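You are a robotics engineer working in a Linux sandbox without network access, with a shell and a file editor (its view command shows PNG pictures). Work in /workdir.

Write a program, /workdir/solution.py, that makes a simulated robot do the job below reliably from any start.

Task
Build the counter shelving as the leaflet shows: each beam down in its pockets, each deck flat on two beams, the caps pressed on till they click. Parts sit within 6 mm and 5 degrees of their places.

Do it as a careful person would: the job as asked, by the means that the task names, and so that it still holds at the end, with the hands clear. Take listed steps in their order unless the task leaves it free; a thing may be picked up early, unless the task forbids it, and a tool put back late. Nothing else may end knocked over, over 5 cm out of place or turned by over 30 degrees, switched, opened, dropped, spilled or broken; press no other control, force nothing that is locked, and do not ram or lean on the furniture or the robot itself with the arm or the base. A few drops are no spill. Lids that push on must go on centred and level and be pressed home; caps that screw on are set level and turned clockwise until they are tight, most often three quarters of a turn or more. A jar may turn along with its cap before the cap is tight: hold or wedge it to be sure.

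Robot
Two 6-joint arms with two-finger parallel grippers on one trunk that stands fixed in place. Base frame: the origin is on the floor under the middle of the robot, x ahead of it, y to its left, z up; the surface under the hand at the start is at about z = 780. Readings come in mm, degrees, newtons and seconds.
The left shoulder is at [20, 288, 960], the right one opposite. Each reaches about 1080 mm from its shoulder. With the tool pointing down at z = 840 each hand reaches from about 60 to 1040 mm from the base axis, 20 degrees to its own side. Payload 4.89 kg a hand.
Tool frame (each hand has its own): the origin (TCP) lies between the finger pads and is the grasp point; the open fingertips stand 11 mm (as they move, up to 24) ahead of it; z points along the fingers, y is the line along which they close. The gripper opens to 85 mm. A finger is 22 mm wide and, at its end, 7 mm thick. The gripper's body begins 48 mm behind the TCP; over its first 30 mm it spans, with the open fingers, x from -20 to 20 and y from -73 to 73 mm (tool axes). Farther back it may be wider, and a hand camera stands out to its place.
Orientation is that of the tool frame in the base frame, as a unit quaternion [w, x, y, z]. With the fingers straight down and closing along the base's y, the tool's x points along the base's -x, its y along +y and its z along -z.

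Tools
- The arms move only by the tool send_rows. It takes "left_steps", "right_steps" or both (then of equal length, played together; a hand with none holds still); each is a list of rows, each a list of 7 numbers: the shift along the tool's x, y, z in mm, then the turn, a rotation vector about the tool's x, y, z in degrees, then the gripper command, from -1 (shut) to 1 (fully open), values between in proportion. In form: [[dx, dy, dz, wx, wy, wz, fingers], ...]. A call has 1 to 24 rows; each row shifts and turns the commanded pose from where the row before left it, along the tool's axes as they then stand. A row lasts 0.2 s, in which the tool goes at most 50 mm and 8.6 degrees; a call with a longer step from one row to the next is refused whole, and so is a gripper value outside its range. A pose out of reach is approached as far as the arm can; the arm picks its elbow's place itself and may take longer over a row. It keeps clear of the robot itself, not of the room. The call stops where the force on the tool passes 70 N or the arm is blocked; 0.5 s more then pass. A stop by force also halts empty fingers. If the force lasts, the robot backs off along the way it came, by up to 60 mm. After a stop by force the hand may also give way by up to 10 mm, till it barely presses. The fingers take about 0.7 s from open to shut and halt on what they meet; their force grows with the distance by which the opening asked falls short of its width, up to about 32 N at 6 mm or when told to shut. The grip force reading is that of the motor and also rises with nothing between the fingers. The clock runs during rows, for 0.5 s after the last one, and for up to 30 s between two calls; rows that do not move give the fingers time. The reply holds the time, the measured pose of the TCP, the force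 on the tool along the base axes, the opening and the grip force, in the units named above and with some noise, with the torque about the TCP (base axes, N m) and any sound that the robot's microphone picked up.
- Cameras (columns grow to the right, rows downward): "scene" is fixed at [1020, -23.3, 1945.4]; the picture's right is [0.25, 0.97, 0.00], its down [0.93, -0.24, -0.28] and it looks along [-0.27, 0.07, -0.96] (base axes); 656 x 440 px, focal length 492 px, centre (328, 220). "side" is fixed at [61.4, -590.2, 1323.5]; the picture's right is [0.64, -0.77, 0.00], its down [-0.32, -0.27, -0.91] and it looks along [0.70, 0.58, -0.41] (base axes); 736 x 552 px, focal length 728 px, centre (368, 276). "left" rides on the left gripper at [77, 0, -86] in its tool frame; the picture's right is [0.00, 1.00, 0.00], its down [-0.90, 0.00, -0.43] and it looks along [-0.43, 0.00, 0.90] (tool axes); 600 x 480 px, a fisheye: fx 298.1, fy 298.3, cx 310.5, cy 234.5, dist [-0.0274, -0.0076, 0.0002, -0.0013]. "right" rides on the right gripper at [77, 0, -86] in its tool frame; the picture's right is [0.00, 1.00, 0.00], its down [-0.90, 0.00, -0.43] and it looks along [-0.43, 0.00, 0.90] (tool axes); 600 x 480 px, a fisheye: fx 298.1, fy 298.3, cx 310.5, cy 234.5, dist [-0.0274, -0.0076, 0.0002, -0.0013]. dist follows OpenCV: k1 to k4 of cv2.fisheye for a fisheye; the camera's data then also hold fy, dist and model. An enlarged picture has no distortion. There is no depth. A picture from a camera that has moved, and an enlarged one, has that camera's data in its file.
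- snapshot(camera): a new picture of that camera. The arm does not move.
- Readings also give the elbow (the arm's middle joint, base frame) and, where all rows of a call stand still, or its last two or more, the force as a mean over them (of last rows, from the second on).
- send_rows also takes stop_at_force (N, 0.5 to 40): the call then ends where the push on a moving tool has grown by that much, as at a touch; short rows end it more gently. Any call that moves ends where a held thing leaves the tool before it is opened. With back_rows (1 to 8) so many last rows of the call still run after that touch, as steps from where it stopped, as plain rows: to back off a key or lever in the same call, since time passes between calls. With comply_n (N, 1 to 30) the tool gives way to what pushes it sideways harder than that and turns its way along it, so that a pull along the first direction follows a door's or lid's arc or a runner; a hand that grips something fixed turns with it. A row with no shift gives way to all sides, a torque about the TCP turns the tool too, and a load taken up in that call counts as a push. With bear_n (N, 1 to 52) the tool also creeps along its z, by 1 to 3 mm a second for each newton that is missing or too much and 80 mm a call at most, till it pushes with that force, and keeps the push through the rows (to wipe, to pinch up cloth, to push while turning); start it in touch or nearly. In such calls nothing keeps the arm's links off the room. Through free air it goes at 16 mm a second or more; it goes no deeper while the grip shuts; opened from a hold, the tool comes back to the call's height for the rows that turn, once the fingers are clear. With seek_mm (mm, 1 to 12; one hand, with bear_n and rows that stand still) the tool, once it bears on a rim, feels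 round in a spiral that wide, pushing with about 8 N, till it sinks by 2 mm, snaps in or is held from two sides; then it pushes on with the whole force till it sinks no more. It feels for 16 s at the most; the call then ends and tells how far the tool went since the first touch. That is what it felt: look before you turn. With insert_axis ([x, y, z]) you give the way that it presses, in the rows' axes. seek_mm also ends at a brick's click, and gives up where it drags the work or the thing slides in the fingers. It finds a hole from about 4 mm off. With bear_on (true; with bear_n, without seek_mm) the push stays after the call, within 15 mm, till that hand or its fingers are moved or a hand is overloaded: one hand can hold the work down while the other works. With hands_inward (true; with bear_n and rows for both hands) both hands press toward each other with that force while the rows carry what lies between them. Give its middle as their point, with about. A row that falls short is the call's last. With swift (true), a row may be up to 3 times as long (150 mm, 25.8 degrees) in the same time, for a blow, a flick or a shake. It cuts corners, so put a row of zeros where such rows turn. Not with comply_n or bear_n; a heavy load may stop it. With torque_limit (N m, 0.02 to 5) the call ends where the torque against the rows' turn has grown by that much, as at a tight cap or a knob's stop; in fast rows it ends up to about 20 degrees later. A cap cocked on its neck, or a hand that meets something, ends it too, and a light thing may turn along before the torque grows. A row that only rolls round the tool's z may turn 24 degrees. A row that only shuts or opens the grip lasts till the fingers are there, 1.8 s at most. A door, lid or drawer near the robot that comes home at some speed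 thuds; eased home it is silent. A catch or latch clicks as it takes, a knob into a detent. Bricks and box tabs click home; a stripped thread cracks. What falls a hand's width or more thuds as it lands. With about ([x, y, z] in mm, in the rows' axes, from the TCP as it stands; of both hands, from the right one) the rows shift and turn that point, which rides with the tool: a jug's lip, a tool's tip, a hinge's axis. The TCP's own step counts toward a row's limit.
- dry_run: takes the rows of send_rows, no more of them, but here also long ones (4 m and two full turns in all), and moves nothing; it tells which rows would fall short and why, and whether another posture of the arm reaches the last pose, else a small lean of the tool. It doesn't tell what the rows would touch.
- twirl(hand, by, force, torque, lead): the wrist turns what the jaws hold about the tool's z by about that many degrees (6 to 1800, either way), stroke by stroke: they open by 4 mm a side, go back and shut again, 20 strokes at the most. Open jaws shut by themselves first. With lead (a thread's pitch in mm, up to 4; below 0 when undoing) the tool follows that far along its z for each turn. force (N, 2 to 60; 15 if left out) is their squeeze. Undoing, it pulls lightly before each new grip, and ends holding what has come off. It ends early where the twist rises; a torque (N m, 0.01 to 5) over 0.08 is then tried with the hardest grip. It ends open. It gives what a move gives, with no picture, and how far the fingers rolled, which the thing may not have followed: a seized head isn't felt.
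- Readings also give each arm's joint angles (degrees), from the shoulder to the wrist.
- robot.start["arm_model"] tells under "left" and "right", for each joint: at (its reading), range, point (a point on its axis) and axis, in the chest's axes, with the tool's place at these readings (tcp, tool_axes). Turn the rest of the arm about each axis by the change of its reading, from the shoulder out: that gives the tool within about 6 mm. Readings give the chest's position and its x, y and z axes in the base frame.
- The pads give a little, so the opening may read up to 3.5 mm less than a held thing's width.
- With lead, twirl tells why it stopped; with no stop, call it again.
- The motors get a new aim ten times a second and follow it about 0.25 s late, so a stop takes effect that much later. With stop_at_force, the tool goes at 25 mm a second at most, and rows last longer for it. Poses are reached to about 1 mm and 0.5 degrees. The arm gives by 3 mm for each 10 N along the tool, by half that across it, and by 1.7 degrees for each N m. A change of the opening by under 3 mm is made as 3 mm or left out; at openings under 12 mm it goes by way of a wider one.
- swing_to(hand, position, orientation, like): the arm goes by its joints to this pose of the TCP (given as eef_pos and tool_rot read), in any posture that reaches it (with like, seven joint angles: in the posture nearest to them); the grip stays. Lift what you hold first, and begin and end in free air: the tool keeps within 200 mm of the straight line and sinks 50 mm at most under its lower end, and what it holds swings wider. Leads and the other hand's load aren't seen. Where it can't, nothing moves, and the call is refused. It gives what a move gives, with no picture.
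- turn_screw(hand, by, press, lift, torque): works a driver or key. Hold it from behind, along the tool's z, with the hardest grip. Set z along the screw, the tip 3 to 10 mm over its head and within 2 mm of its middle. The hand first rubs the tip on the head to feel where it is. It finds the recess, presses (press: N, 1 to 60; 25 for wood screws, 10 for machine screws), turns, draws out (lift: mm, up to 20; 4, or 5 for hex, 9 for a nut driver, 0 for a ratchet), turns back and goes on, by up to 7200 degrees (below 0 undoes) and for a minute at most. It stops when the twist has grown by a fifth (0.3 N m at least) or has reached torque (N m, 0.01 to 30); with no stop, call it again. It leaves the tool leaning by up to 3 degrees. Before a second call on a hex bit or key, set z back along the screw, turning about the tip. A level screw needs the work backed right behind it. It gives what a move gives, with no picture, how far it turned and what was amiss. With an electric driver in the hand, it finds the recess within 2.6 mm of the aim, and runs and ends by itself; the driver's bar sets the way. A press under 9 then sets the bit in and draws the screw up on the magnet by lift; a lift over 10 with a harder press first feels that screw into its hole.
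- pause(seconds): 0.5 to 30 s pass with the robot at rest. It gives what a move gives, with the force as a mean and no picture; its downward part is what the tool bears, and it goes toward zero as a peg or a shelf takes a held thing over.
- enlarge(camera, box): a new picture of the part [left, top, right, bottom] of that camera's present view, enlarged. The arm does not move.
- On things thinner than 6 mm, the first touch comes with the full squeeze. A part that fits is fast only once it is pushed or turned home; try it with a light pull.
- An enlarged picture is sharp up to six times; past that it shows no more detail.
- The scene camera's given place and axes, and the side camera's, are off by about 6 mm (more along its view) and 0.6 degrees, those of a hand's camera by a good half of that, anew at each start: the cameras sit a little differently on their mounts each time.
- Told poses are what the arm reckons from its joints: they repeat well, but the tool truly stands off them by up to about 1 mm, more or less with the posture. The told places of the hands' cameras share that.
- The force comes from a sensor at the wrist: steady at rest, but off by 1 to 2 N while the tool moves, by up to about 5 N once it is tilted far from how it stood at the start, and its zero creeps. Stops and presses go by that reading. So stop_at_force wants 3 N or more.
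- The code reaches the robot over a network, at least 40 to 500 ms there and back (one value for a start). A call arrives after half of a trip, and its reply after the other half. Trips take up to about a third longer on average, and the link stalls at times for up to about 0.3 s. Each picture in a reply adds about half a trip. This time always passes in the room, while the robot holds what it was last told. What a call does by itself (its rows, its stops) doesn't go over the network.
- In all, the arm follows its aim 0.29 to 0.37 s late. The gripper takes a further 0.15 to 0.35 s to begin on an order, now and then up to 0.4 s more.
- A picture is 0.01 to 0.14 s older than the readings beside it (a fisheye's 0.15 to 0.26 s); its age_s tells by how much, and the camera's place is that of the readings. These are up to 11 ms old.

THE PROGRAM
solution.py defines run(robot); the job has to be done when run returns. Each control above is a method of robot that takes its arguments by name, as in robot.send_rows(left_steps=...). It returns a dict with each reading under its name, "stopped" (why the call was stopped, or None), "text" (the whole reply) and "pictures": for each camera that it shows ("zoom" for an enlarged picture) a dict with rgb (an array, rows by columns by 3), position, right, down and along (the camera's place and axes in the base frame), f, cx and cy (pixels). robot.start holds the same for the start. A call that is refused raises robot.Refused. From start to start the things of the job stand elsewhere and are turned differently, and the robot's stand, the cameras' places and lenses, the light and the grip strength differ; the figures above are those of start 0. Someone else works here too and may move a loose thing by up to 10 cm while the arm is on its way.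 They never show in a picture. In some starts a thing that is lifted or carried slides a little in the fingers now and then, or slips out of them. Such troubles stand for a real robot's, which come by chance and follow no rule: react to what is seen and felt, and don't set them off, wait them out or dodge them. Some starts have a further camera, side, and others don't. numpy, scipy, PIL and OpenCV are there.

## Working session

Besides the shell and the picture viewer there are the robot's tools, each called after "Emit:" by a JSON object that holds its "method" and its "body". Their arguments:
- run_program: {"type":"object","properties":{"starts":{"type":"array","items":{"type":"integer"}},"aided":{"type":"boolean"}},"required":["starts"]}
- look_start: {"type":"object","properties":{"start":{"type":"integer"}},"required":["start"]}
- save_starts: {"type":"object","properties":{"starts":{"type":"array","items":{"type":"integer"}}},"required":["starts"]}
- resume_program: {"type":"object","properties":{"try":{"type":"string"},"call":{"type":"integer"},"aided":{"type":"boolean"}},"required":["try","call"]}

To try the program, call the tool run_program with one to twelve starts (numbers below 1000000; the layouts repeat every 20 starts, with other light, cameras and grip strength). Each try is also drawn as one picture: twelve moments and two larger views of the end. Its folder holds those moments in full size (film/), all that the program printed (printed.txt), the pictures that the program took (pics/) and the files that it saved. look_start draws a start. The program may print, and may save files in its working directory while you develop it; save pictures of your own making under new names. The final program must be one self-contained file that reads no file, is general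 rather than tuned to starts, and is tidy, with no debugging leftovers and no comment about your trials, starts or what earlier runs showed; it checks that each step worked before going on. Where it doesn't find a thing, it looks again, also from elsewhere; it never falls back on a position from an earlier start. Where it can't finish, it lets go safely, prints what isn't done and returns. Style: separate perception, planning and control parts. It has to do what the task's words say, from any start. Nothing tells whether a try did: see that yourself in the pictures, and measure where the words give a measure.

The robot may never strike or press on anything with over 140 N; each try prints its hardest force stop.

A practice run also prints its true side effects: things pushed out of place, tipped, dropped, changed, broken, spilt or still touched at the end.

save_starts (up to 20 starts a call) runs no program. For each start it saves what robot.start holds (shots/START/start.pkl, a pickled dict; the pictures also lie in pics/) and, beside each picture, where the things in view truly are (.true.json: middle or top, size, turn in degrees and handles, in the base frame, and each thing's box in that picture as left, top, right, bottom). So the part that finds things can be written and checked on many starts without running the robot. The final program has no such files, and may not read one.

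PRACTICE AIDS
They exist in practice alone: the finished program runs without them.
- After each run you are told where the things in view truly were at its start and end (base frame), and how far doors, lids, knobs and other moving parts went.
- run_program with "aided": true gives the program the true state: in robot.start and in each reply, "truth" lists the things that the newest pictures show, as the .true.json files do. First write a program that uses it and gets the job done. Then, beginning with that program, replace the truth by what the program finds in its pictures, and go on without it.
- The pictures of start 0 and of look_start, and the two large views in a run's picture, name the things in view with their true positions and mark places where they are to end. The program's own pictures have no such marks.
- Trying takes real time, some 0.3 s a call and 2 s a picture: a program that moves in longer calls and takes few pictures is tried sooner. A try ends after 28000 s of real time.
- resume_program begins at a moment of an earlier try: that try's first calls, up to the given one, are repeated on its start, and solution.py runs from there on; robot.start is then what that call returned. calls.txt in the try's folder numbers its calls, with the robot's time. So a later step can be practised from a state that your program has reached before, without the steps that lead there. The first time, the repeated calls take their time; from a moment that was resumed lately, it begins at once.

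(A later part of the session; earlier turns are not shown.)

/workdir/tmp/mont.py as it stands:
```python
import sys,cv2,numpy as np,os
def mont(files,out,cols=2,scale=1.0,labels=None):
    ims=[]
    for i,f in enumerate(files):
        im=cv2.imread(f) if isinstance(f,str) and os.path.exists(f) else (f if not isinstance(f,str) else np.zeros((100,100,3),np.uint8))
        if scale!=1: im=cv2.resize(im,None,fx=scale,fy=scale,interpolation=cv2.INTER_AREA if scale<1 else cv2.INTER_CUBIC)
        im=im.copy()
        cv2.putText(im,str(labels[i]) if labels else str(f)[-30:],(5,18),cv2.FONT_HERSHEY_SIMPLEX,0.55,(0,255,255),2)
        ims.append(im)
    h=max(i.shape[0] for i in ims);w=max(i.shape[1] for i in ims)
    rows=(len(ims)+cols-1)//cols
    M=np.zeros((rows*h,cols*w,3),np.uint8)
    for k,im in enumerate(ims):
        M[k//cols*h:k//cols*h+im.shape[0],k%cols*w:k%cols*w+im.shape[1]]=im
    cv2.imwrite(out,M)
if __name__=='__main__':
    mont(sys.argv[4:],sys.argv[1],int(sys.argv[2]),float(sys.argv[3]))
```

View /workdir/tmp/m1.png

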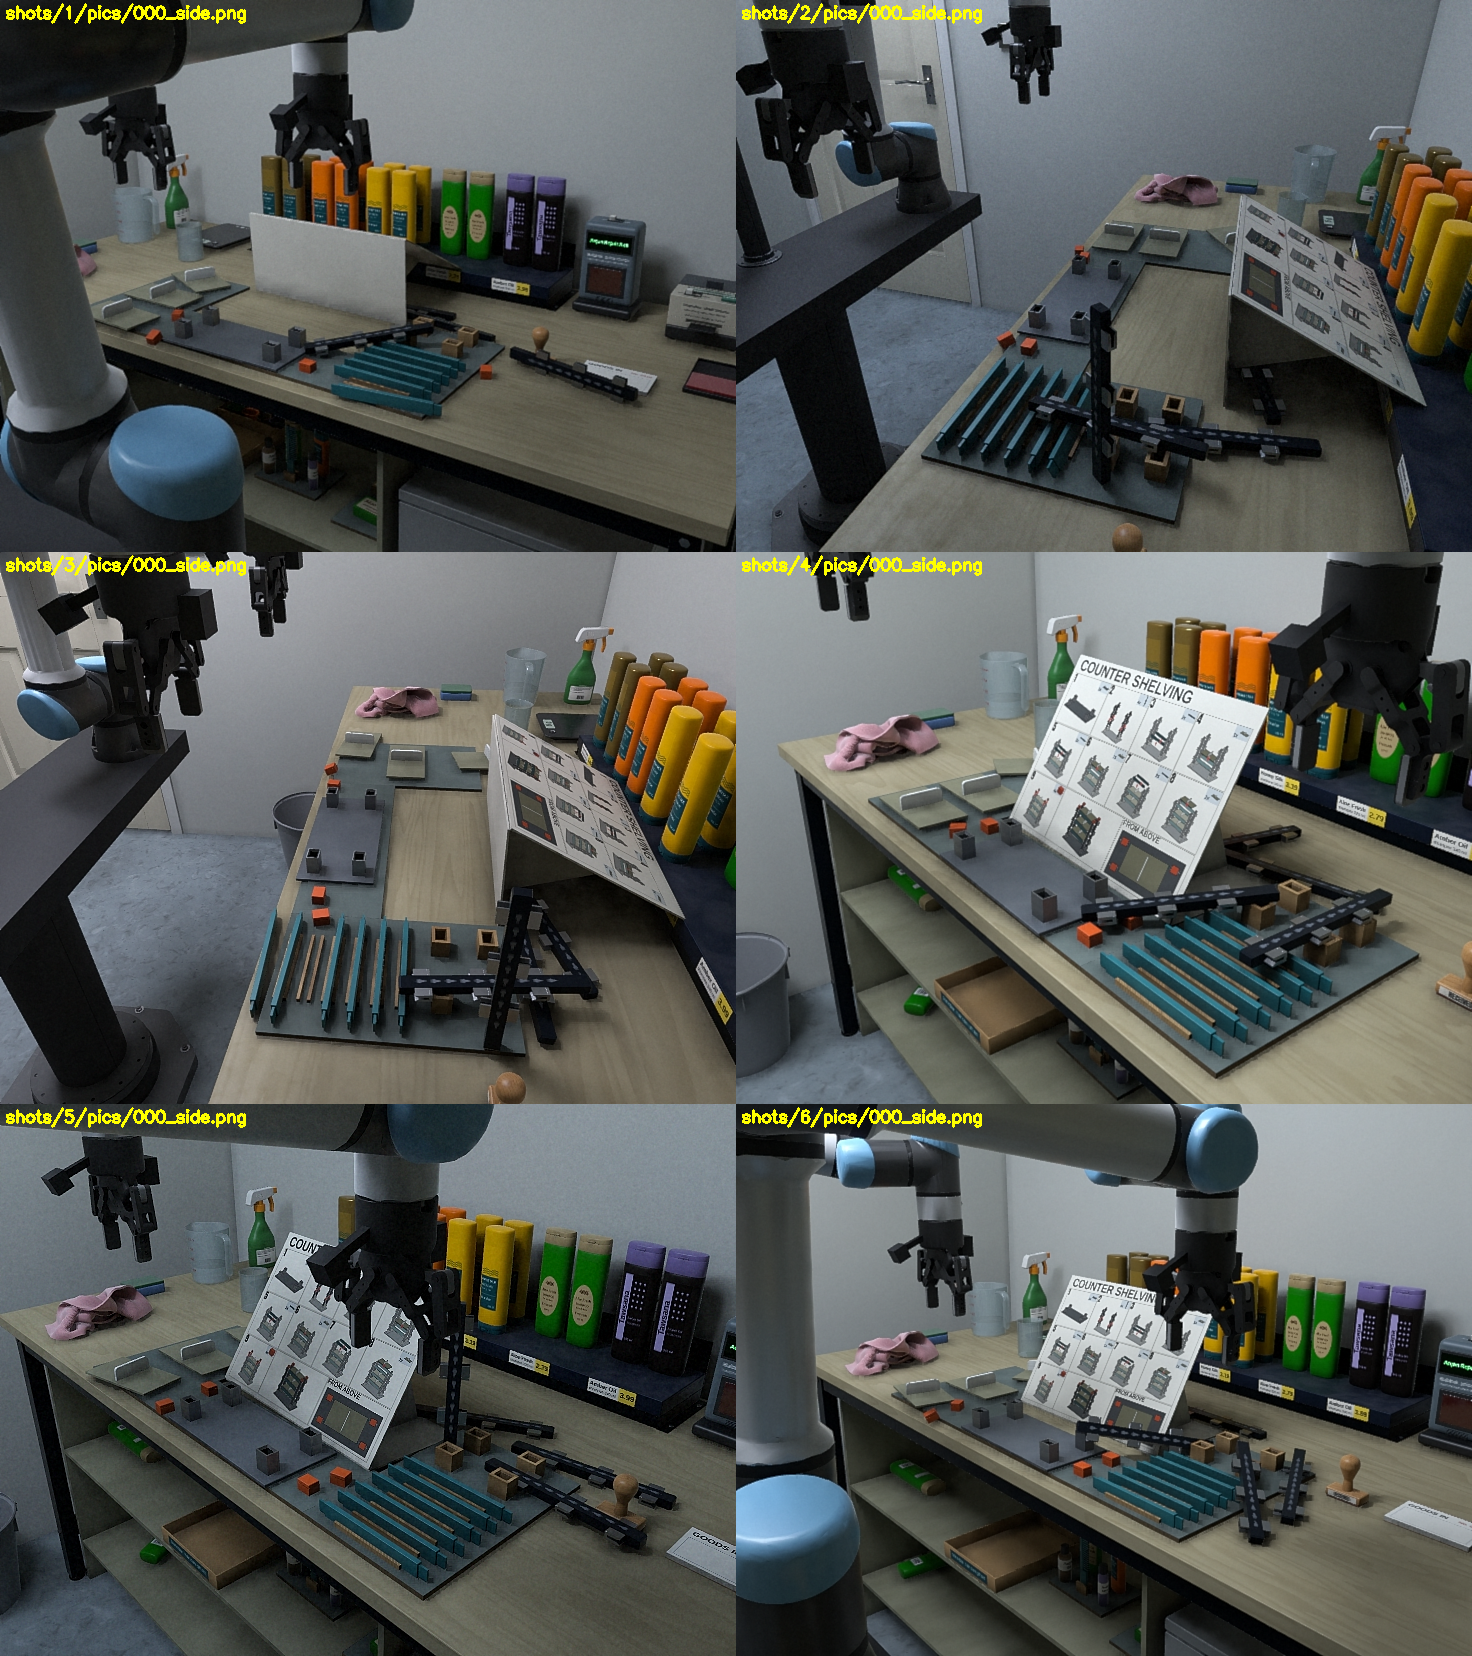

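```bash
cd /workdir; python3 tmp/mont.py tmp/m1.png 2 1 shots/{7,8,9,10,11,12}/pics/000_side.png
python3 tmp/mont.py tmp/m3.png 2 1 shots/{13,14,15,16,17,18,19}/pics/000_side.png
python3 - <<'E'
import json,glob
for s in range(20):
    th={}
    for f in glob.glob(f'/workdir/shots/{s}/pics/*.true.json'):
        for t in json.load(open(f))['things']:
            th[(t['name'],tuple(t['centre']))]=t
    print('start',s)
    for n in ['post cap','shelving beam','shelving deck','shelving post']:
        print('  ',n.split()[1],' | '.join('%d %d %d y%d t%d'%(*th[k]['centre'],th[k]['yaw'],th[k]['tilt']) for k in sorted(th) if k[0]==n))
E
```

```text
start 0
   cap 635 -82 797 y-90 t0 | 660 281 797 y12 t0 | 700 282 797 y-90 t0
   beam 615 -230 799 y-90 t0 | 648 -230 799 y-90 t0 | 681 -230 799 y-90 t0 | 747 -230 799 y-90 t0 | 781 -230 799 y-90 t0 | 854 -363 791 y0 t0
   deck 649 425 806 y-90 t0 | 765 425 806 y-90 t0 | 953 409 803 y-142 t4
   post 726 -234 821 y72 t92 | 866 -162 825 y68 t92 | 956 -131 794 y-108 t87 | 980 3 789 y-117 t89
start 1
   cap 583 212 793 y6 t22 | 634 -132 797 y-90 t0 | 687 253 797 y-152 t0
   beam 598 -319 799 y-81 t0 | 648 -280 799 y-90 t0 | 681 -280 799 y-90 t0 | 714 -280 799 y-90 t0 | 748 -279 799 y-90 t0 | 781 -279 799 y-90 t0
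   deck 622 366 806 y88 t0 | 761 376 806 y-90 t0 | 889 386 806 y-114 t0
   post 766 -180 816 y43 t97 | 857 -544 802 y77 t90 | 964 -234 790 y173 t90 | 1010 -113 787 y-175 t90
start 2
   cap 578 275 789 y-76 t0 | 608 227 797 y-82 t0 | 634 -132 797 y-90 t0
   beam 615 -280 799 y-90 t0 | 648 -280 799 y-90 t0 | 681 -280 799 y-90 t0 | 714 -280 799 y-90 t0 | 747 -280 799 y-90 t0 | 776 -280 801 y-90 t27
   deck 647 375 806 y-90 t0 | 761 376 806 y-90 t0 | 933 428 803 y128 t4
   post 834 -299 823 y-97 t91 | 836 -358 913 y-38 t0 | 976 -246 793 y-78 t87 | 1002 -65 787 y17 t90
start 3
   cap 586 374 794 y-1 t26 | 605 291 797 y-7 t0 | 635 -82 797 y-90 t0
   beam 578 -218 791 y-86 t0 | 616 -230 799 y-90 t0 | 682 -230 799 y-90 t0 | 715 -230 799 y-90 t0 | 747 -230 799 y-90 t0 | 781 -230 799 y-90 t0
   deck 638 520 803 y-96 t4 | 762 425 806 y-90 t0 | 962 453 803 y-169 t4
   post 894 -333 913 y173 t0 | 900 -268 825 y96 t90 | 959 -197 790 y-177 t90 | 1002 -123 787 y17 t90
start 4
   cap 635 -132 797 y-90 t0 | 651 246 797 y146 t0 | 700 232 797 y-90 t0
   beam 615 -280 799 y-90 t0 | 648 -280 799 y-90 t0 | 681 -280 799 y-90 t0 | 714 -280 799 y-90 t0 | 747 -280 799 y-90 t0 | 780 -280 799 y-90 t0
   deck 649 375 806 y-90 t0 | 765 375 806 y-90 t0 | 928 444 803 y-23 t4
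   post 750 -168 819 y-122 t95 | 840 -315 825 y-92 t90 | 963 -177 789 y13 t91 | 981 -42 789 y79 t91
start 5
   cap 606 224 797 y-3 t0 | 635 -132 797 y-90 t0 | 700 232 797 y-90 t0
   beam 615 -280 799 y-90 t0 | 648 -280 799 y-90 t0 | 681 -280 799 y-90 t0 | 714 -280 799 y-90 t0 | 747 -280 799 y-90 t0 | 780 -280 799 y-90 t0
   deck 626 381 806 y-78 t0 | 765 375 806 y-90 t0 | 958 401 803 y-7 t4
   post 855 -207 913 y-53 t0 | 864 -398 798 y-2 t90 | 972 -381 787 y8 t90 | 978 -168 789 y28 t91
start 6
   cap 581 285 793 y160 t23 | 634 -132 797 y-90 t0 | 649 296 797 y-144 t0
   beam 614 -280 799 y-90 t0 | 647 -280 799 y-90 t0 | 680 -280 799 y-90 t0 | 713 -280 799 y-90 t0 | 746 -279 799 y-90 t0 | 780 -279 799 y-90 t0
   deck 637 419 806 y-101 t0 | 759 376 806 y-90 t0 | 941 386 803 y32 t4
   post 760 -382 812 y136 t101 | 773 -139 822 y-144 t79 | 861 -397 794 y-59 t93 | 1010 -99 787 y0 t90
start 7
   cap 574 276 790 y125 t90 | 635 -82 797 y-90 t0 | 688 308 797 y-76 t0
   beam 575 -193 791 y90 t0 | 615 -230 799 y-90 t0 | 648 -230 799 y-90 t0 | 710 -230 801 y-90 t27 | 742 -230 799 y-90 t59 | 776 -229 801 y-90 t27
   deck 648 425 806 y-90 t0 | 767 425 806 y-90 t0 | 888 441 806 y99 t0
   post 872 -181 825 y-146 t90 | 1010 46 787 y153 t90 | 1074 -169 787 y128 t90 | 1096 -337 787 y-160 t90
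start 8
   cap 581 315 789 y-111 t0 | 635 -82 797 y-90 t0 | 688 269 797 y155 t0
   beam 615 -230 799 y-90 t0 | 648 -230 799 y-90 t0 | 681 -230 799 y-90 t0 | 714 -230 799 y-90 t0 | 747 -230 799 y-90 t0 | 780 -230 799 y-90 t0
   deck 649 425 806 y-90 t0 | 765 425 806 y-90 t0 | 981 437 803 y37 t4
   post 894 -352 793 y101 t88 | 948 -149 794 y-113 t87 | 974 -42 789 y-122 t89 | 977 -242 905 y-6 t0
start 9
   cap 580 255 793 y118 t28 | 635 -130 797 y-91 t0 | 637 251 797 y-44 t0
   beam 615 -280 799 y-90 t0 | 681 -280 799 y-90 t0 | 714 -280 799 y-90 t0 | 747 -280 799 y-90 t2 | 780 -280 799 y-90 t0 | 811 -283 799 y88 t0
   deck 649 375 806 y-90 t0 | 765 375 806 y-90 t0 | 900 390 806 y108 t0
   post 712 -173 829 y-115 t96 | 773 -262 821 y-153 t93 | 816 -257 826 y75 t76 | 981 -4 789 y31 t91
start 10
   cap 574 139 790 y-64 t90 | 635 -232 797 y-90 t0 | 788 211 797 y-42 t0
   beam 615 -380 799 y-90 t0 | 648 -380 799 y-90 t0 | 681 -380 799 y-90 t0 | 714 -380 799 y-90 t0 | 748 -380 799 y-90 t0 | 781 -380 799 y-90 t0
   deck 653 336 806 y-104 t0 | 786 344 803 y91 t3 | 913 319 806 y88 t0
   post 797 -368 822 y25 t94 | 927 -105 805 y-53 t88 | 970 -479 792 y-159 t88 | 986 -267 789 y-116 t89
start 11
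   cap 621 249 797 y-87 t0 | 636 -132 797 y-90 t0 | 685 249 797 y15 t0
   beam 571 -273 786 y-81 t105 | 648 -280 799 y-90 t0 | 681 -280 799 y-90 t0 | 714 -279 799 y-90 t0 | 747 -279 799 y-90 t0 | 768 -277 798 y-90 t127
   deck 649 375 806 y-90 t0 | 759 376 806 y-89 t0 | 947 408 803 y-151 t4
   post 734 -227 821 y90 t93 | 925 -377 795 y-96 t90 | 951 -247 905 y103 t0 | 998 -196 787 y19 t90
start 12
   cap 580 128 789 y-70 t0 | 633 -234 797 y-93 t0 | 638 127 797 y152 t0
   beam 615 -380 799 y-90 t0 | 648 -380 799 y-90 t0 | 681 -380 799 y-90 t0 | 714 -380 799 y-90 t0 | 747 -380 799 y-90 t0 | 780 -380 799 y-90 t0
   deck 659 259 806 y92 t0 | 765 275 806 y-90 t0 | 922 360 803 y90 t4
   post 715 -258 813 y78 t90 | 805 -376 823 y46 t93 | 936 -131 805 y-46 t88 | 968 -363 793 y-146 t88
start 13
   cap 624 246 790 y78 t90 | 680 -131 797 y-102 t0 | 698 236 797 y-88 t0
   beam 665 -280 799 y-90 t0 | 698 -280 799 y-90 t0 | 731 -280 799 y-90 t0 | 764 -280 799 y-90 t0 | 797 -280 799 y-90 t0 | 830 -280 799 y-90 t0
   deck 699 375 806 y-90 t0 | 815 375 806 y-90 t0 | 968 360 803 y166 t4
   post 811 -186 816 y-122 t99 | 918 -393 795 y128 t87 | 974 -208 913 y-74 t0 | 1036 -100 789 y44 t91
start 14
   cap 622 235 797 y30 t0 | 635 -132 797 y-90 t0 | 681 253 797 y155 t0
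   beam 615 -280 799 y-90 t0 | 648 -280 799 y-90 t0 | 681 -280 799 y-90 t0 | 714 -280 799 y-90 t0 | 747 -280 799 y-90 t0 | 781 -280 799 y-90 t0
   deck 649 375 806 y-90 t0 | 765 375 806 y-90 t0 | 961 411 803 y24 t4
   post 766 -185 819 y-1 t95 | 964 -219 793 y34 t92 | 972 -374 791 y16 t92 | 992 -86 789 y-152 t89
start 15
   cap 633 132 797 y-90 t0 | 634 -232 797 y-90 t0 | 671 144 797 y-47 t0
   beam 615 -380 799 y-90 t0 | 648 -380 799 y-90 t0 | 681 -380 799 y-90 t0 | 714 -380 799 y-90 t0 | 747 -380 799 y-90 t0 | 780 -380 799 y-90 t0
   deck 646 275 806 y-90 t0 | 767 368 803 y-78 t4 | 949 282 803 y-28 t4
   post 714 -409 817 y66 t90 | 812 -406 824 y49 t93 | 852 -249 808 y150 t93 | 1003 -198 787 y-3 t90
start 16
   cap 685 -132 797 y-90 t0 | 685 232 797 y-90 t0 | 729 223 797 y-39 t0
   beam 664 -280 799 y-90 t8 | 698 -280 799 y-90 t0 | 731 -280 799 y-90 t0 | 764 -280 799 y-90 t0 | 797 -280 799 y-90 t0 | 830 -280 799 y-90 t0
   deck 688 394 806 y77 t0 | 815 375 806 y-90 t0 | 994 442 803 y-147 t4
   post 755 -410 802 y-179 t90 | 792 -171 807 y95 t87 | 867 -590 796 y44 t90 | 1047 -170 789 y-126 t89
start 17
   cap 635 -32 797 y-90 t0 | 635 332 797 y-90 t0 | 696 350 797 y25 t0
   beam 573 -141 791 y-92 t0 | 615 -180 799 y-90 t0 | 681 -180 799 y-90 t0 | 714 -180 799 y-90 t0 | 747 -180 799 y-90 t0 | 780 -180 799 y-90 t0
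   deck 649 475 806 y-90 t0 | 765 475 806 y-90 t0 | 922 491 806 y53 t0
   post 950 -175 794 y-89 t87 | 978 -21 789 y80 t91 | 1001 71 789 y-127 t89 | 1033 -134 804 y160 t91
start 18
   cap 577 337 793 y-12 t18 | 633 332 797 y-90 t0 | 634 -32 797 y-90 t0
   beam 614 -180 799 y-90 t0 | 647 -180 799 y-90 t0 | 680 -180 799 y-90 t0 | 713 -180 799 y-90 t0 | 748 -180 800 y-90 t12 | 779 -180 799 y-90 t0
   deck 646 475 806 y-90 t0 | 760 476 806 y-90 t0 | 948 428 803 y-5 t4
   post 730 -277 812 y-148 t79 | 874 -137 825 y-149 t91 | 938 -149 795 y109 t94 | 982 -289 905 y144 t0
start 19
   cap 578 234 790 y105 t90 | 634 -132 797 y-90 t0 | 697 232 797 y-90 t0 | 699 -132 797 y-90 t0
   beam 615 -280 799 y-90 t0 | 649 -280 799 y-90 t0 | 682 -280 799 y-90 t0 | 715 -280 799 y-90 t0 | 747 -280 799 y-90 t0 | 780 -280 799 y-90 t0
   deck 657 407 806 y92 t0 | 759 376 806 y-90 t0 | 949 380 805 y98 t9
   post 765 -250 816 y179 t90 | 856 -157 811 y-156 t100 | 859 -264 913 y96 t0
```

View /workdir/tmp/m1.png

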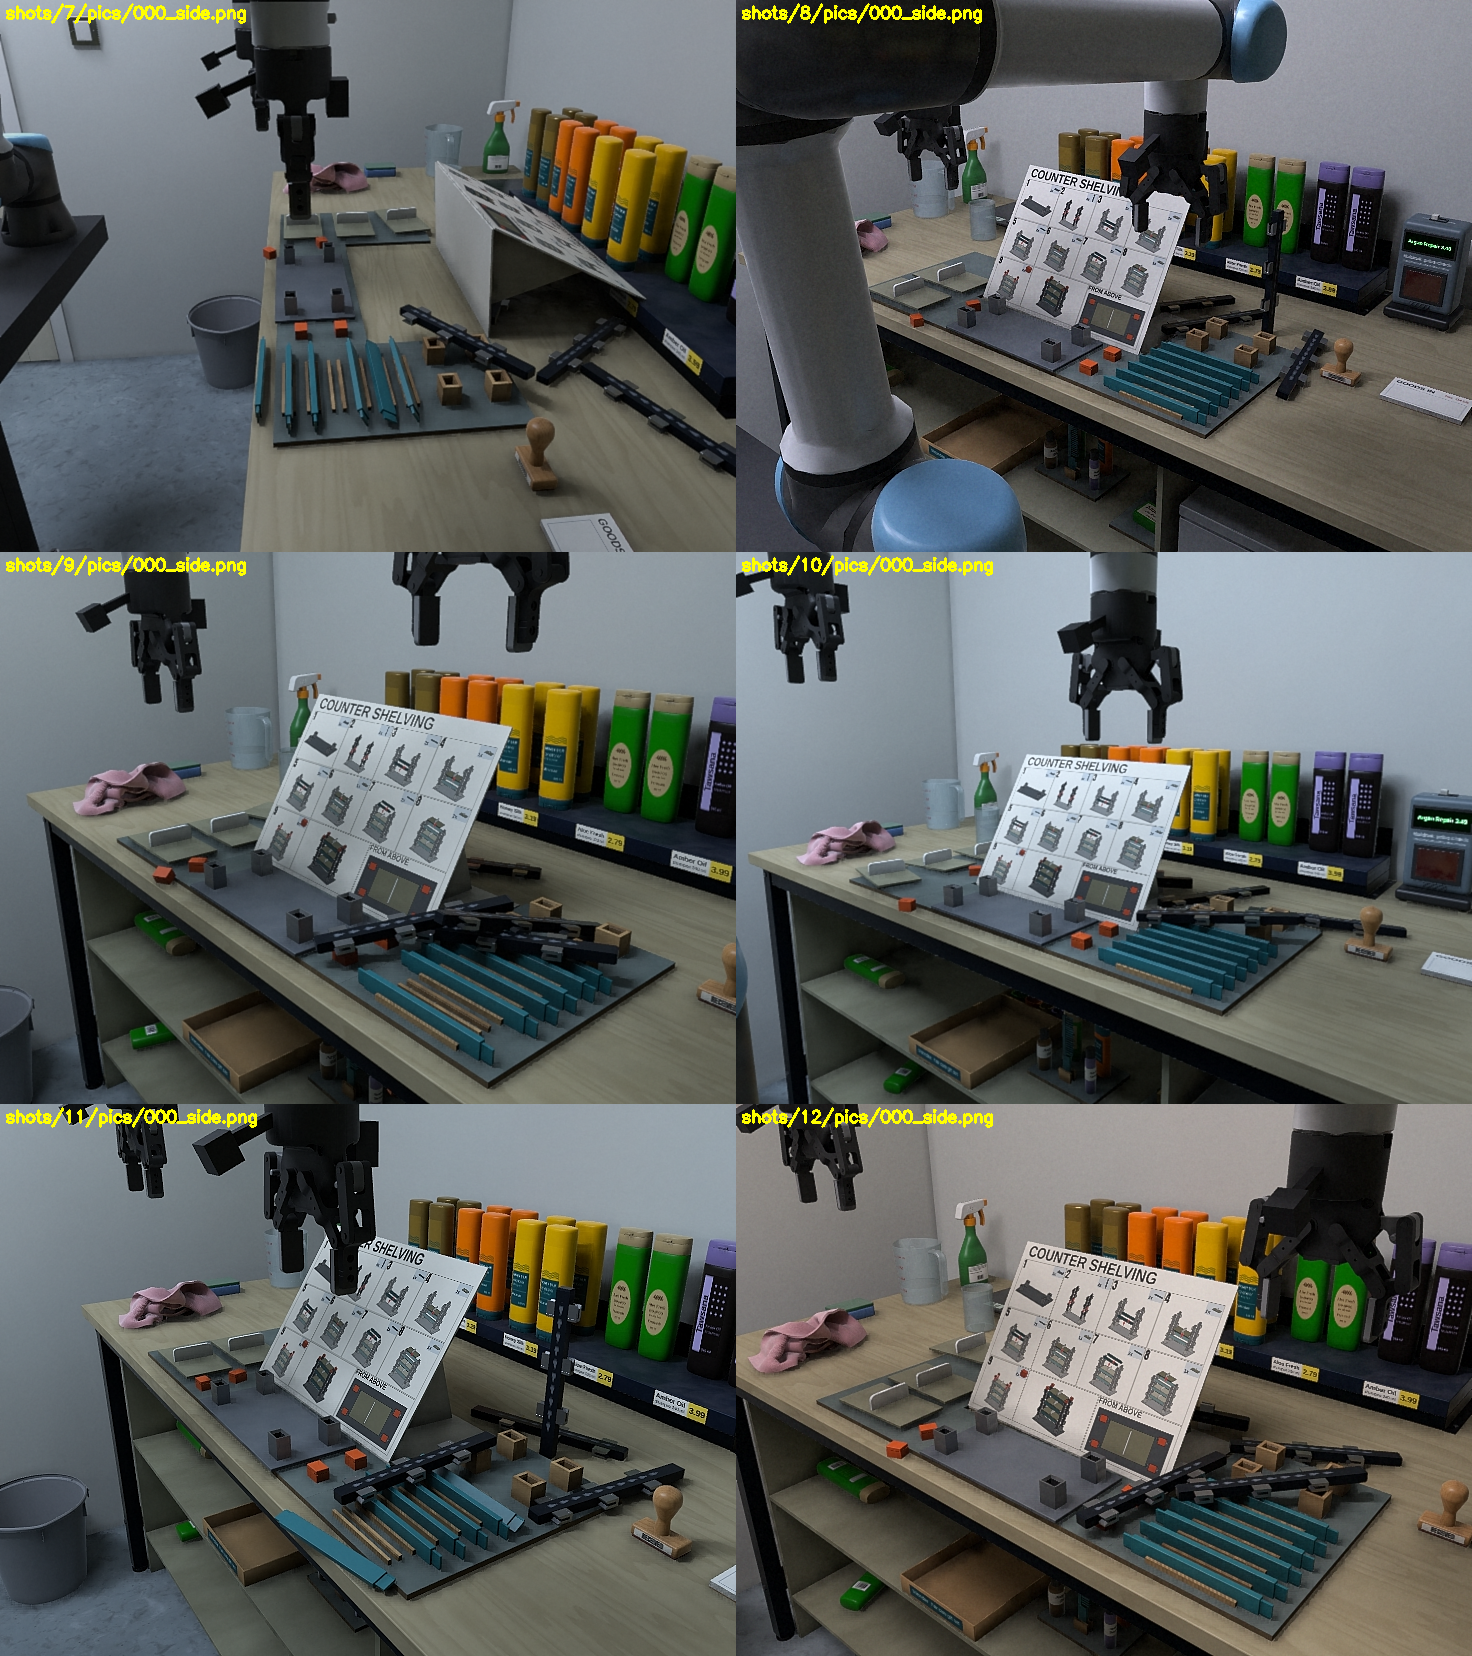

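View /workdir/tmp/m3.png

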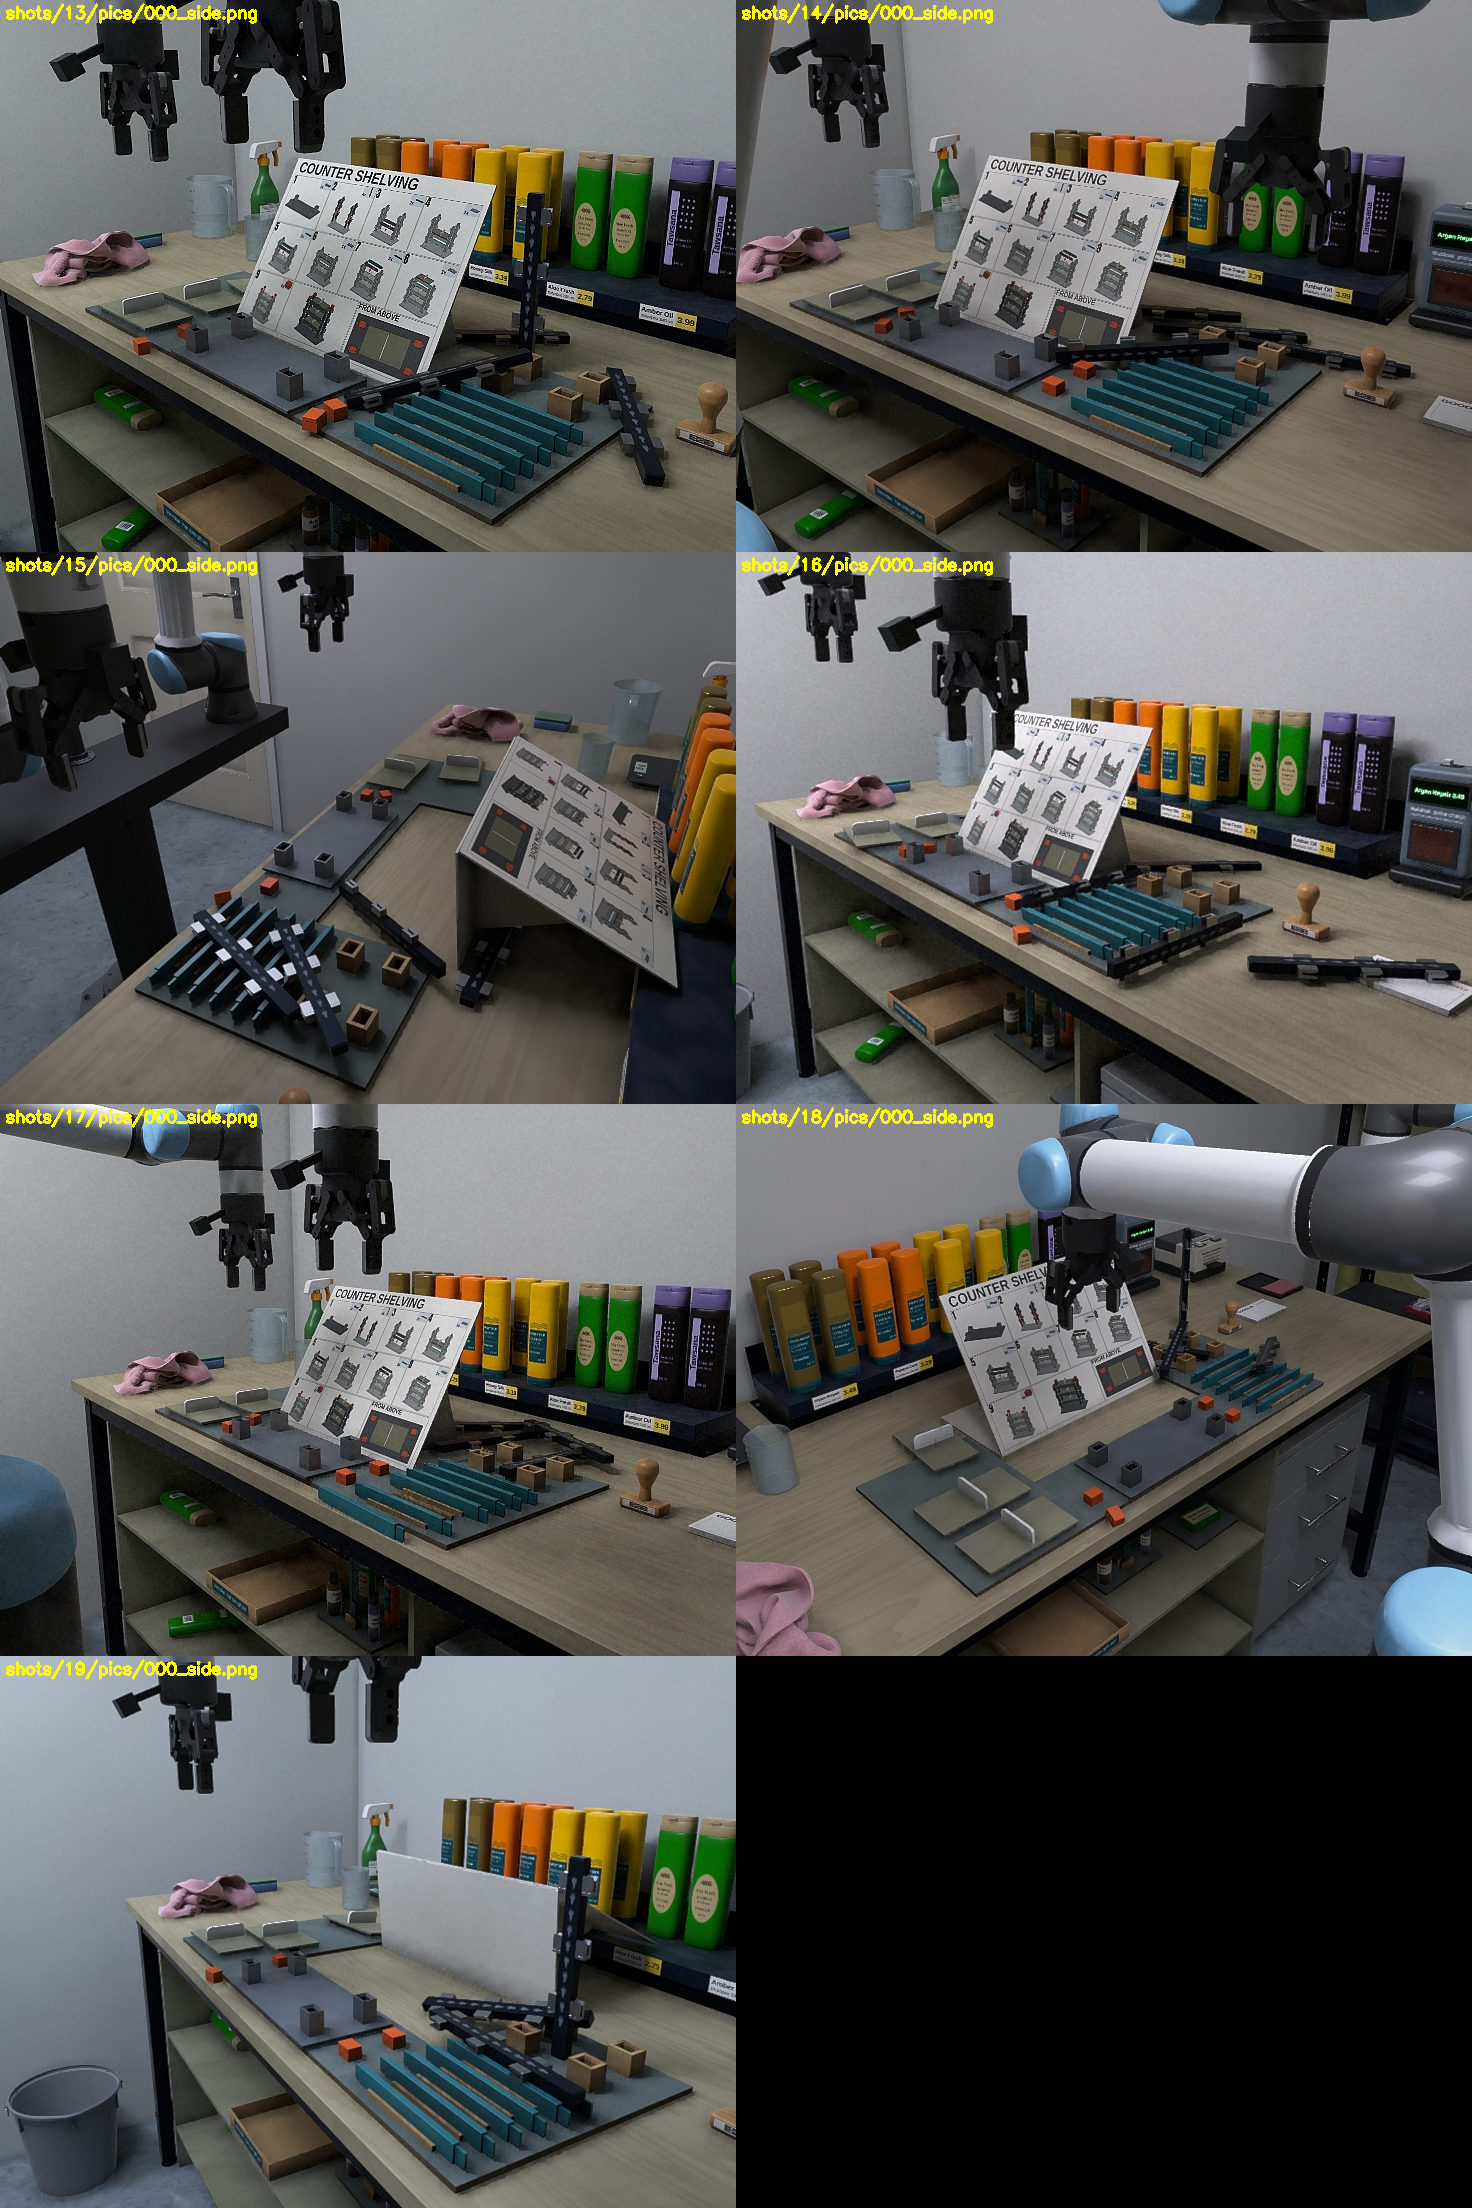

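```bash
cd /workdir; cat > solution.py <<'E'
import numpy as np
def run(robot):
    print(robot.start.keys())
    print([m for m in dir(robot) if not m.startswith('_')])
    r=robot.enlarge(camera='side',box=[225,115,500,385])
    print(r['text'])
    print({k:(v if k!='rgb' else v.shape) for k,v in r['pictures']['zoom'].items()})
    for box in ([260,135,380,225],[350,145,490,245],[240,195,350,285],[330,215,470,305],[225,245,350,335],[340,275,460,380],[400,330,600,470],[280,320,400,410],[100,235,240,325]):
        robot.enlarge(camera='side',box=box)
    for t in robot.start.get('truth',[]): print(t)
E
```

```text
(no output)
```

Emit:
{"method": "run_program", "body": {"starts": [0], "aided": true}}

```text
start 0: the program ran to its end; ended at 5 s after 10 calls; force stops 0; side effects: none; picture: runs/002_start0/film.png
truly, at the start (base frame, mm): shelving post middle [956.0, -131.0, 794.0], turned -108.0 degrees; shelving post middle [980.0, 3.0, 789.0], turned -117.0 degrees; shelving post middle [726.0, -234.0, 821.0], turned 72.0 degrees; shelving post middle [866.0, -162.0, 825.0], turned 68.0 degrees; shelving beam middle [781.0, -230.0, 799.0], turned -90.0 degrees; shelving beam middle [747.0, -230.0, 799.0], turned -90.0 degrees; shelving beam middle [854.0, -363.0, 791.0], turned 0.0 degrees; shelving beam middle [681.0, -230.0, 799.0], turned -90.0 degrees; shelving beam middle [648.0, -230.0, 799.0], turned -90.0 degrees; shelving beam middle [615.0, -230.0, 799.0], turned -90.0 degrees; shelving deck middle [649.0, 425.0, 806.0], turned -90.0 degrees; shelving deck middle [765.0, 425.0, 806.0], turned -90.0 degrees; shelving deck middle [953.0, 409.0, 803.0], turned -142.0 degrees; post cap middle [660.0, 281.0, 797.0], turned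 12.0 degrees; post cap middle [700.0, 282.0, 797.0], turned -90.0 degrees; post cap middle [635.0, -82.0, 797.0], turned -90.0 degrees
truly, at the end (base frame, mm): shelving post middle [956.0, -131.0, 794.0], turned -108.0 degrees; shelving post middle [980.0, 3.0, 789.0], turned -117.0 degrees; shelving post middle [726.0, -234.0, 821.0], turned 72.0 degrees; shelving post middle [866.0, -162.0, 825.0], turned 68.0 degrees; shelving beam middle [781.0, -230.0, 799.0], turned -90.0 degrees; shelving beam middle [747.0, -230.0, 799.0], turned -90.0 degrees; shelving beam middle [854.0, -363.0, 791.0], turned 0.0 degrees; shelving beam middle [681.0, -230.0, 799.0], turned -90.0 degrees; shelving beam middle [648.0, -230.0, 799.0], turned -90.0 degrees; shelving beam middle [615.0, -230.0, 799.0], turned -90.0 degrees; shelving deck middle [649.0, 425.0, 806.0], turned -90.0 degrees; shelving deck middle [765.0, 425.0, 806.0], turned -90.0 degrees; shelving deck middle [953.0, 409.0, 803.0], turned -142.0 degrees; post cap middle [660.0, 281.0, 797.0], turned 12.0 degrees; post cap middle [700.0, 282.0, 797.0], turned -90.0 degrees; post cap middle [635.0, -82.0, 797.0], turned -90.0 degrees
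90.2, 1323.5]), 'right': array([ 0.6412, -0.7674,  0.    ]), 'down': array([-0.3185, -0.2661, -0.9098]), 'along': array([ 0.6982,  0.5833, -0.415 ]), 'f': 1488.7, 'cx': 379.2, 'cy': 329.2, 'age_s': 0.087, 'rgb': (552, 736, 3)}
{'name': 'shelving post', 'centre': [956.0, -131.0, 794.0], 'size': [44.0, 14.0, 250.0], 'yaw': -108.0, 'tilt': 87, 'foot_top_z': [780.0, 808.0]}
{'name': 'shelving post', 'centre': [980.0, 3.0, 789.0], 'size': [44.0, 14.0, 250.0], 'yaw': -117.0, 'tilt': 89, 'foot_top_z': [780.0, 799.0]}
{'name': 'shelving post', 'centre': [726.0, -234.0, 821.0], 'size': [44.0, 14.0, 250.0], 'yaw': 72.0, 'tilt': 92, 'foot_top_z': [810.0, 833.0]}
{'name': 'shelving post', 'centre': [866.0, -162.0, 825.0], 'size': [44.0, 14.0, 250.0], 'yaw': 68.0, 'tilt': 92, 'foot_top_z': [810.0, 840.0]}
{'name': 'shelving beam', 'centre': [781.0, -230.0, 799.0], 'size': [197.0, 8.0, 22.0], 'yaw': -90.0, 'tilt': 0, 'foot_top_z': [788.0, 810.0]}
{'name': 'shelving beam', 'centre': [747.0, -230.0, 799.0], 'size': [197.0, 8.0, 22.0], 'yaw': -90.0, 'tilt': 0, 'foot_top_z': [788.0, 810.0]}
{'name': 'shelving beam', 'centre': [854.0, -363.0, 791.0], 'size': [197.0, 8.0, 22.0], 'yaw': 0.0, 'tilt': 0, 'foot_top_z': [780.0, 802.0]}
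{'name': 'shelving beam', 'centre': [681.0, -230.0, 799.0], 'size': [197.0, 8.0, 22.0], 'yaw': -90.0, 'tilt': 0, 'foot_top_z': [788.0, 810.0]}
{'name': 'shelving beam', 'centre': [648.0, -230.0, 799.0], 'size': [197.0, 8.0, 22.0], 'yaw': -90.0, 'tilt': 0, 'foot_top_z': [788.0, 810.0]}
{'name': 'shelving beam', 'centre': [615.0, -230.0, 799.0], 'size': [197.0, 8.0, 22.0], 'yaw': -90.0, 'tilt': 0, 'foot_top_z': [788.0, 810.0]}
{'name': 'shelving deck', 'centre': [649.0, 425.0, 806.0], 'size': [168.0, 88.0, 37.0], 'yaw': -90.0, 'tilt': 0, 'foot_top_z': [788.0, 825.0]}
{'name': 'shelving deck', 'centre': [765.0, 425.0, 806.0], 'size': [168.0, 88.0, 37.0], 'yaw': -90.0, 'tilt': 0, 'foot_top_z': [788.0, 825.0]}
{'name': 'shelving deck', 'centre': [953.0, 409.0, 803.0], 'size': [168.0, 88.0, 37.0], 'yaw': -142.0, 'tilt': 4, 'foot_top_z': [779.0, 826.0]}
{'name': 'post cap', 'centre': [660.0, 281.0, 797.0], 'size': [26.0, 20.0, 18.0], 'yaw': 12.0, 'tilt': 0, 'foot_top_z': [788.0, 806.0]}
{'name': 'post cap', 'centre': [700.0, 282.0, 797.0], 'size': [26.0, 20.0, 18.0], 'yaw': -90.0, 'tilt': 0, 'foot_top_z': [788.0, 806.0]}
{'name': 'post cap', 'centre': [635.0, -82.0, 797.0], 'size': [26.0, 20.0, 18.0], 'yaw': -90.0, 'tilt': 0, 'foot_top_z': [788.0, 806.0]}
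```

```bash
cd /workdir; ls -R runs | head -60; cat runs/002_start0/calls.txt; head -c 1500 runs/002_start0/printed.txt; python3 tmp/mont.py tmp/m1.png 2 1 $(ls runs/002_start0/pics/*zoom*.png | sed -n 2,7p)
```

```text
runs:
002_start0

runs/002_start0:
calls.txt
film
film.png
pics
printed.txt
solution.py

runs/002_start0/film:
00_0s.png
01_0s.png
02_0s.png
03_0s.png
04_0s.png
05_0s.png
06_5s.png
07_5s.png
08_5s.png
09_5s.png
10_5s.png
11_5s.png

runs/002_start0/pics:
000_left.json
000_left.png
000_right.json
000_right.png
000_scene.json
000_scene.png
000_side.json
000_side.png
001_zoom.json
001_zoom.png
002_zoom.json
002_zoom.png
003_zoom.json
003_zoom.png
004_zoom.json
004_zoom.png
005_zoom.json
005_zoom.png
006_zoom.json
006_zoom.png
007_zoom.json
007_zoom.png
008_zoom.json
008_zoom.png
009_zoom.json
009_zoom.png
010_zoom.json
010_zoom.png
1 0.2 s enlarge
2 0.7 s enlarge
3 1.1 s enlarge
4 1.6 s enlarge
5 2.0 s enlarge
6 2.4 s enlarge
7 2.9 s enlarge
8 3.3 s enlarge
9 3.8 s enlarge
10 4.2 s enlarge
dict_keys(['stopped', 'text', 'time_s', 'left_eef_pos', 'left_tool_rot', 'left_ft_force', 'left_wrist_torque', 'left_grip_width', 'left_gripper_force', 'left_joint angles', 'left_elbow', 'right_eef_pos', 'right_tool_rot', 'right_ft_force', 'right_wrist_torque', 'right_grip_width', 'right_gripper_force', 'right_joint angles', 'right_elbow', 'chest position', 'chest axes', 'truth', 'pictures', 'arm_model'])
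['Refused', 'start']
2.04 times; it has an f, cx and cy of its own
{'position': array([  61.4, -590.2, 1323.5]), 'right': array([ 0.6412, -0.7674,  0.    ]), 'down': array([-0.3185, -0.2661, -0.9098]), 'along': array([ 0.6982,  0.5833, -0.415 ]), 'f': 1488.7, 'cx': 379.2, 'cy': 329.2, 'age_s': 0.087, 'rgb': (552, 736, 3)}
{'name': 'shelving post', 'centre': [956.0, -131.0, 794.0], 'size': [44.0, 14.0, 250.0], 'yaw': -108.0, 'tilt': 87, 'foot_top_z': [780.0, 808.0]}
{'name': 'shelving post', 'centre': [980.0, 3.0, 789.0], 'size': [44.0, 14.0, 250.0], 'yaw': -117.0, 'tilt': 89, 'foot_top_z': [780.0, 799.0]}
{'name': 'shelving post', 'centre': [726.0, -234.0, 821.0], 'size': [44.0, 14.0, 250.0], 'yaw': 72.0, 'tilt': 92, 'foot_top_z': [810.0, 833.0]}
{'name': 'shelving post', 'centre': [866.0, -162.0, 825.0], 'size': [44.0, 14.0, 250.0], 'yaw': 68.0, 'tilt': 92, 'foot_top_z': [810.0, 840.0]}
{'name': 'shelving beam', 'centre': [781.0, -230.0, 799.0], 'size': [197.0, 8.0, 22.0], 'yaw': -90.0, 'tilt': 0, 'foot_top_z': [788.0, 810.0]}
{'name': 'shelving beam', 'centre': [747.0, -23
```

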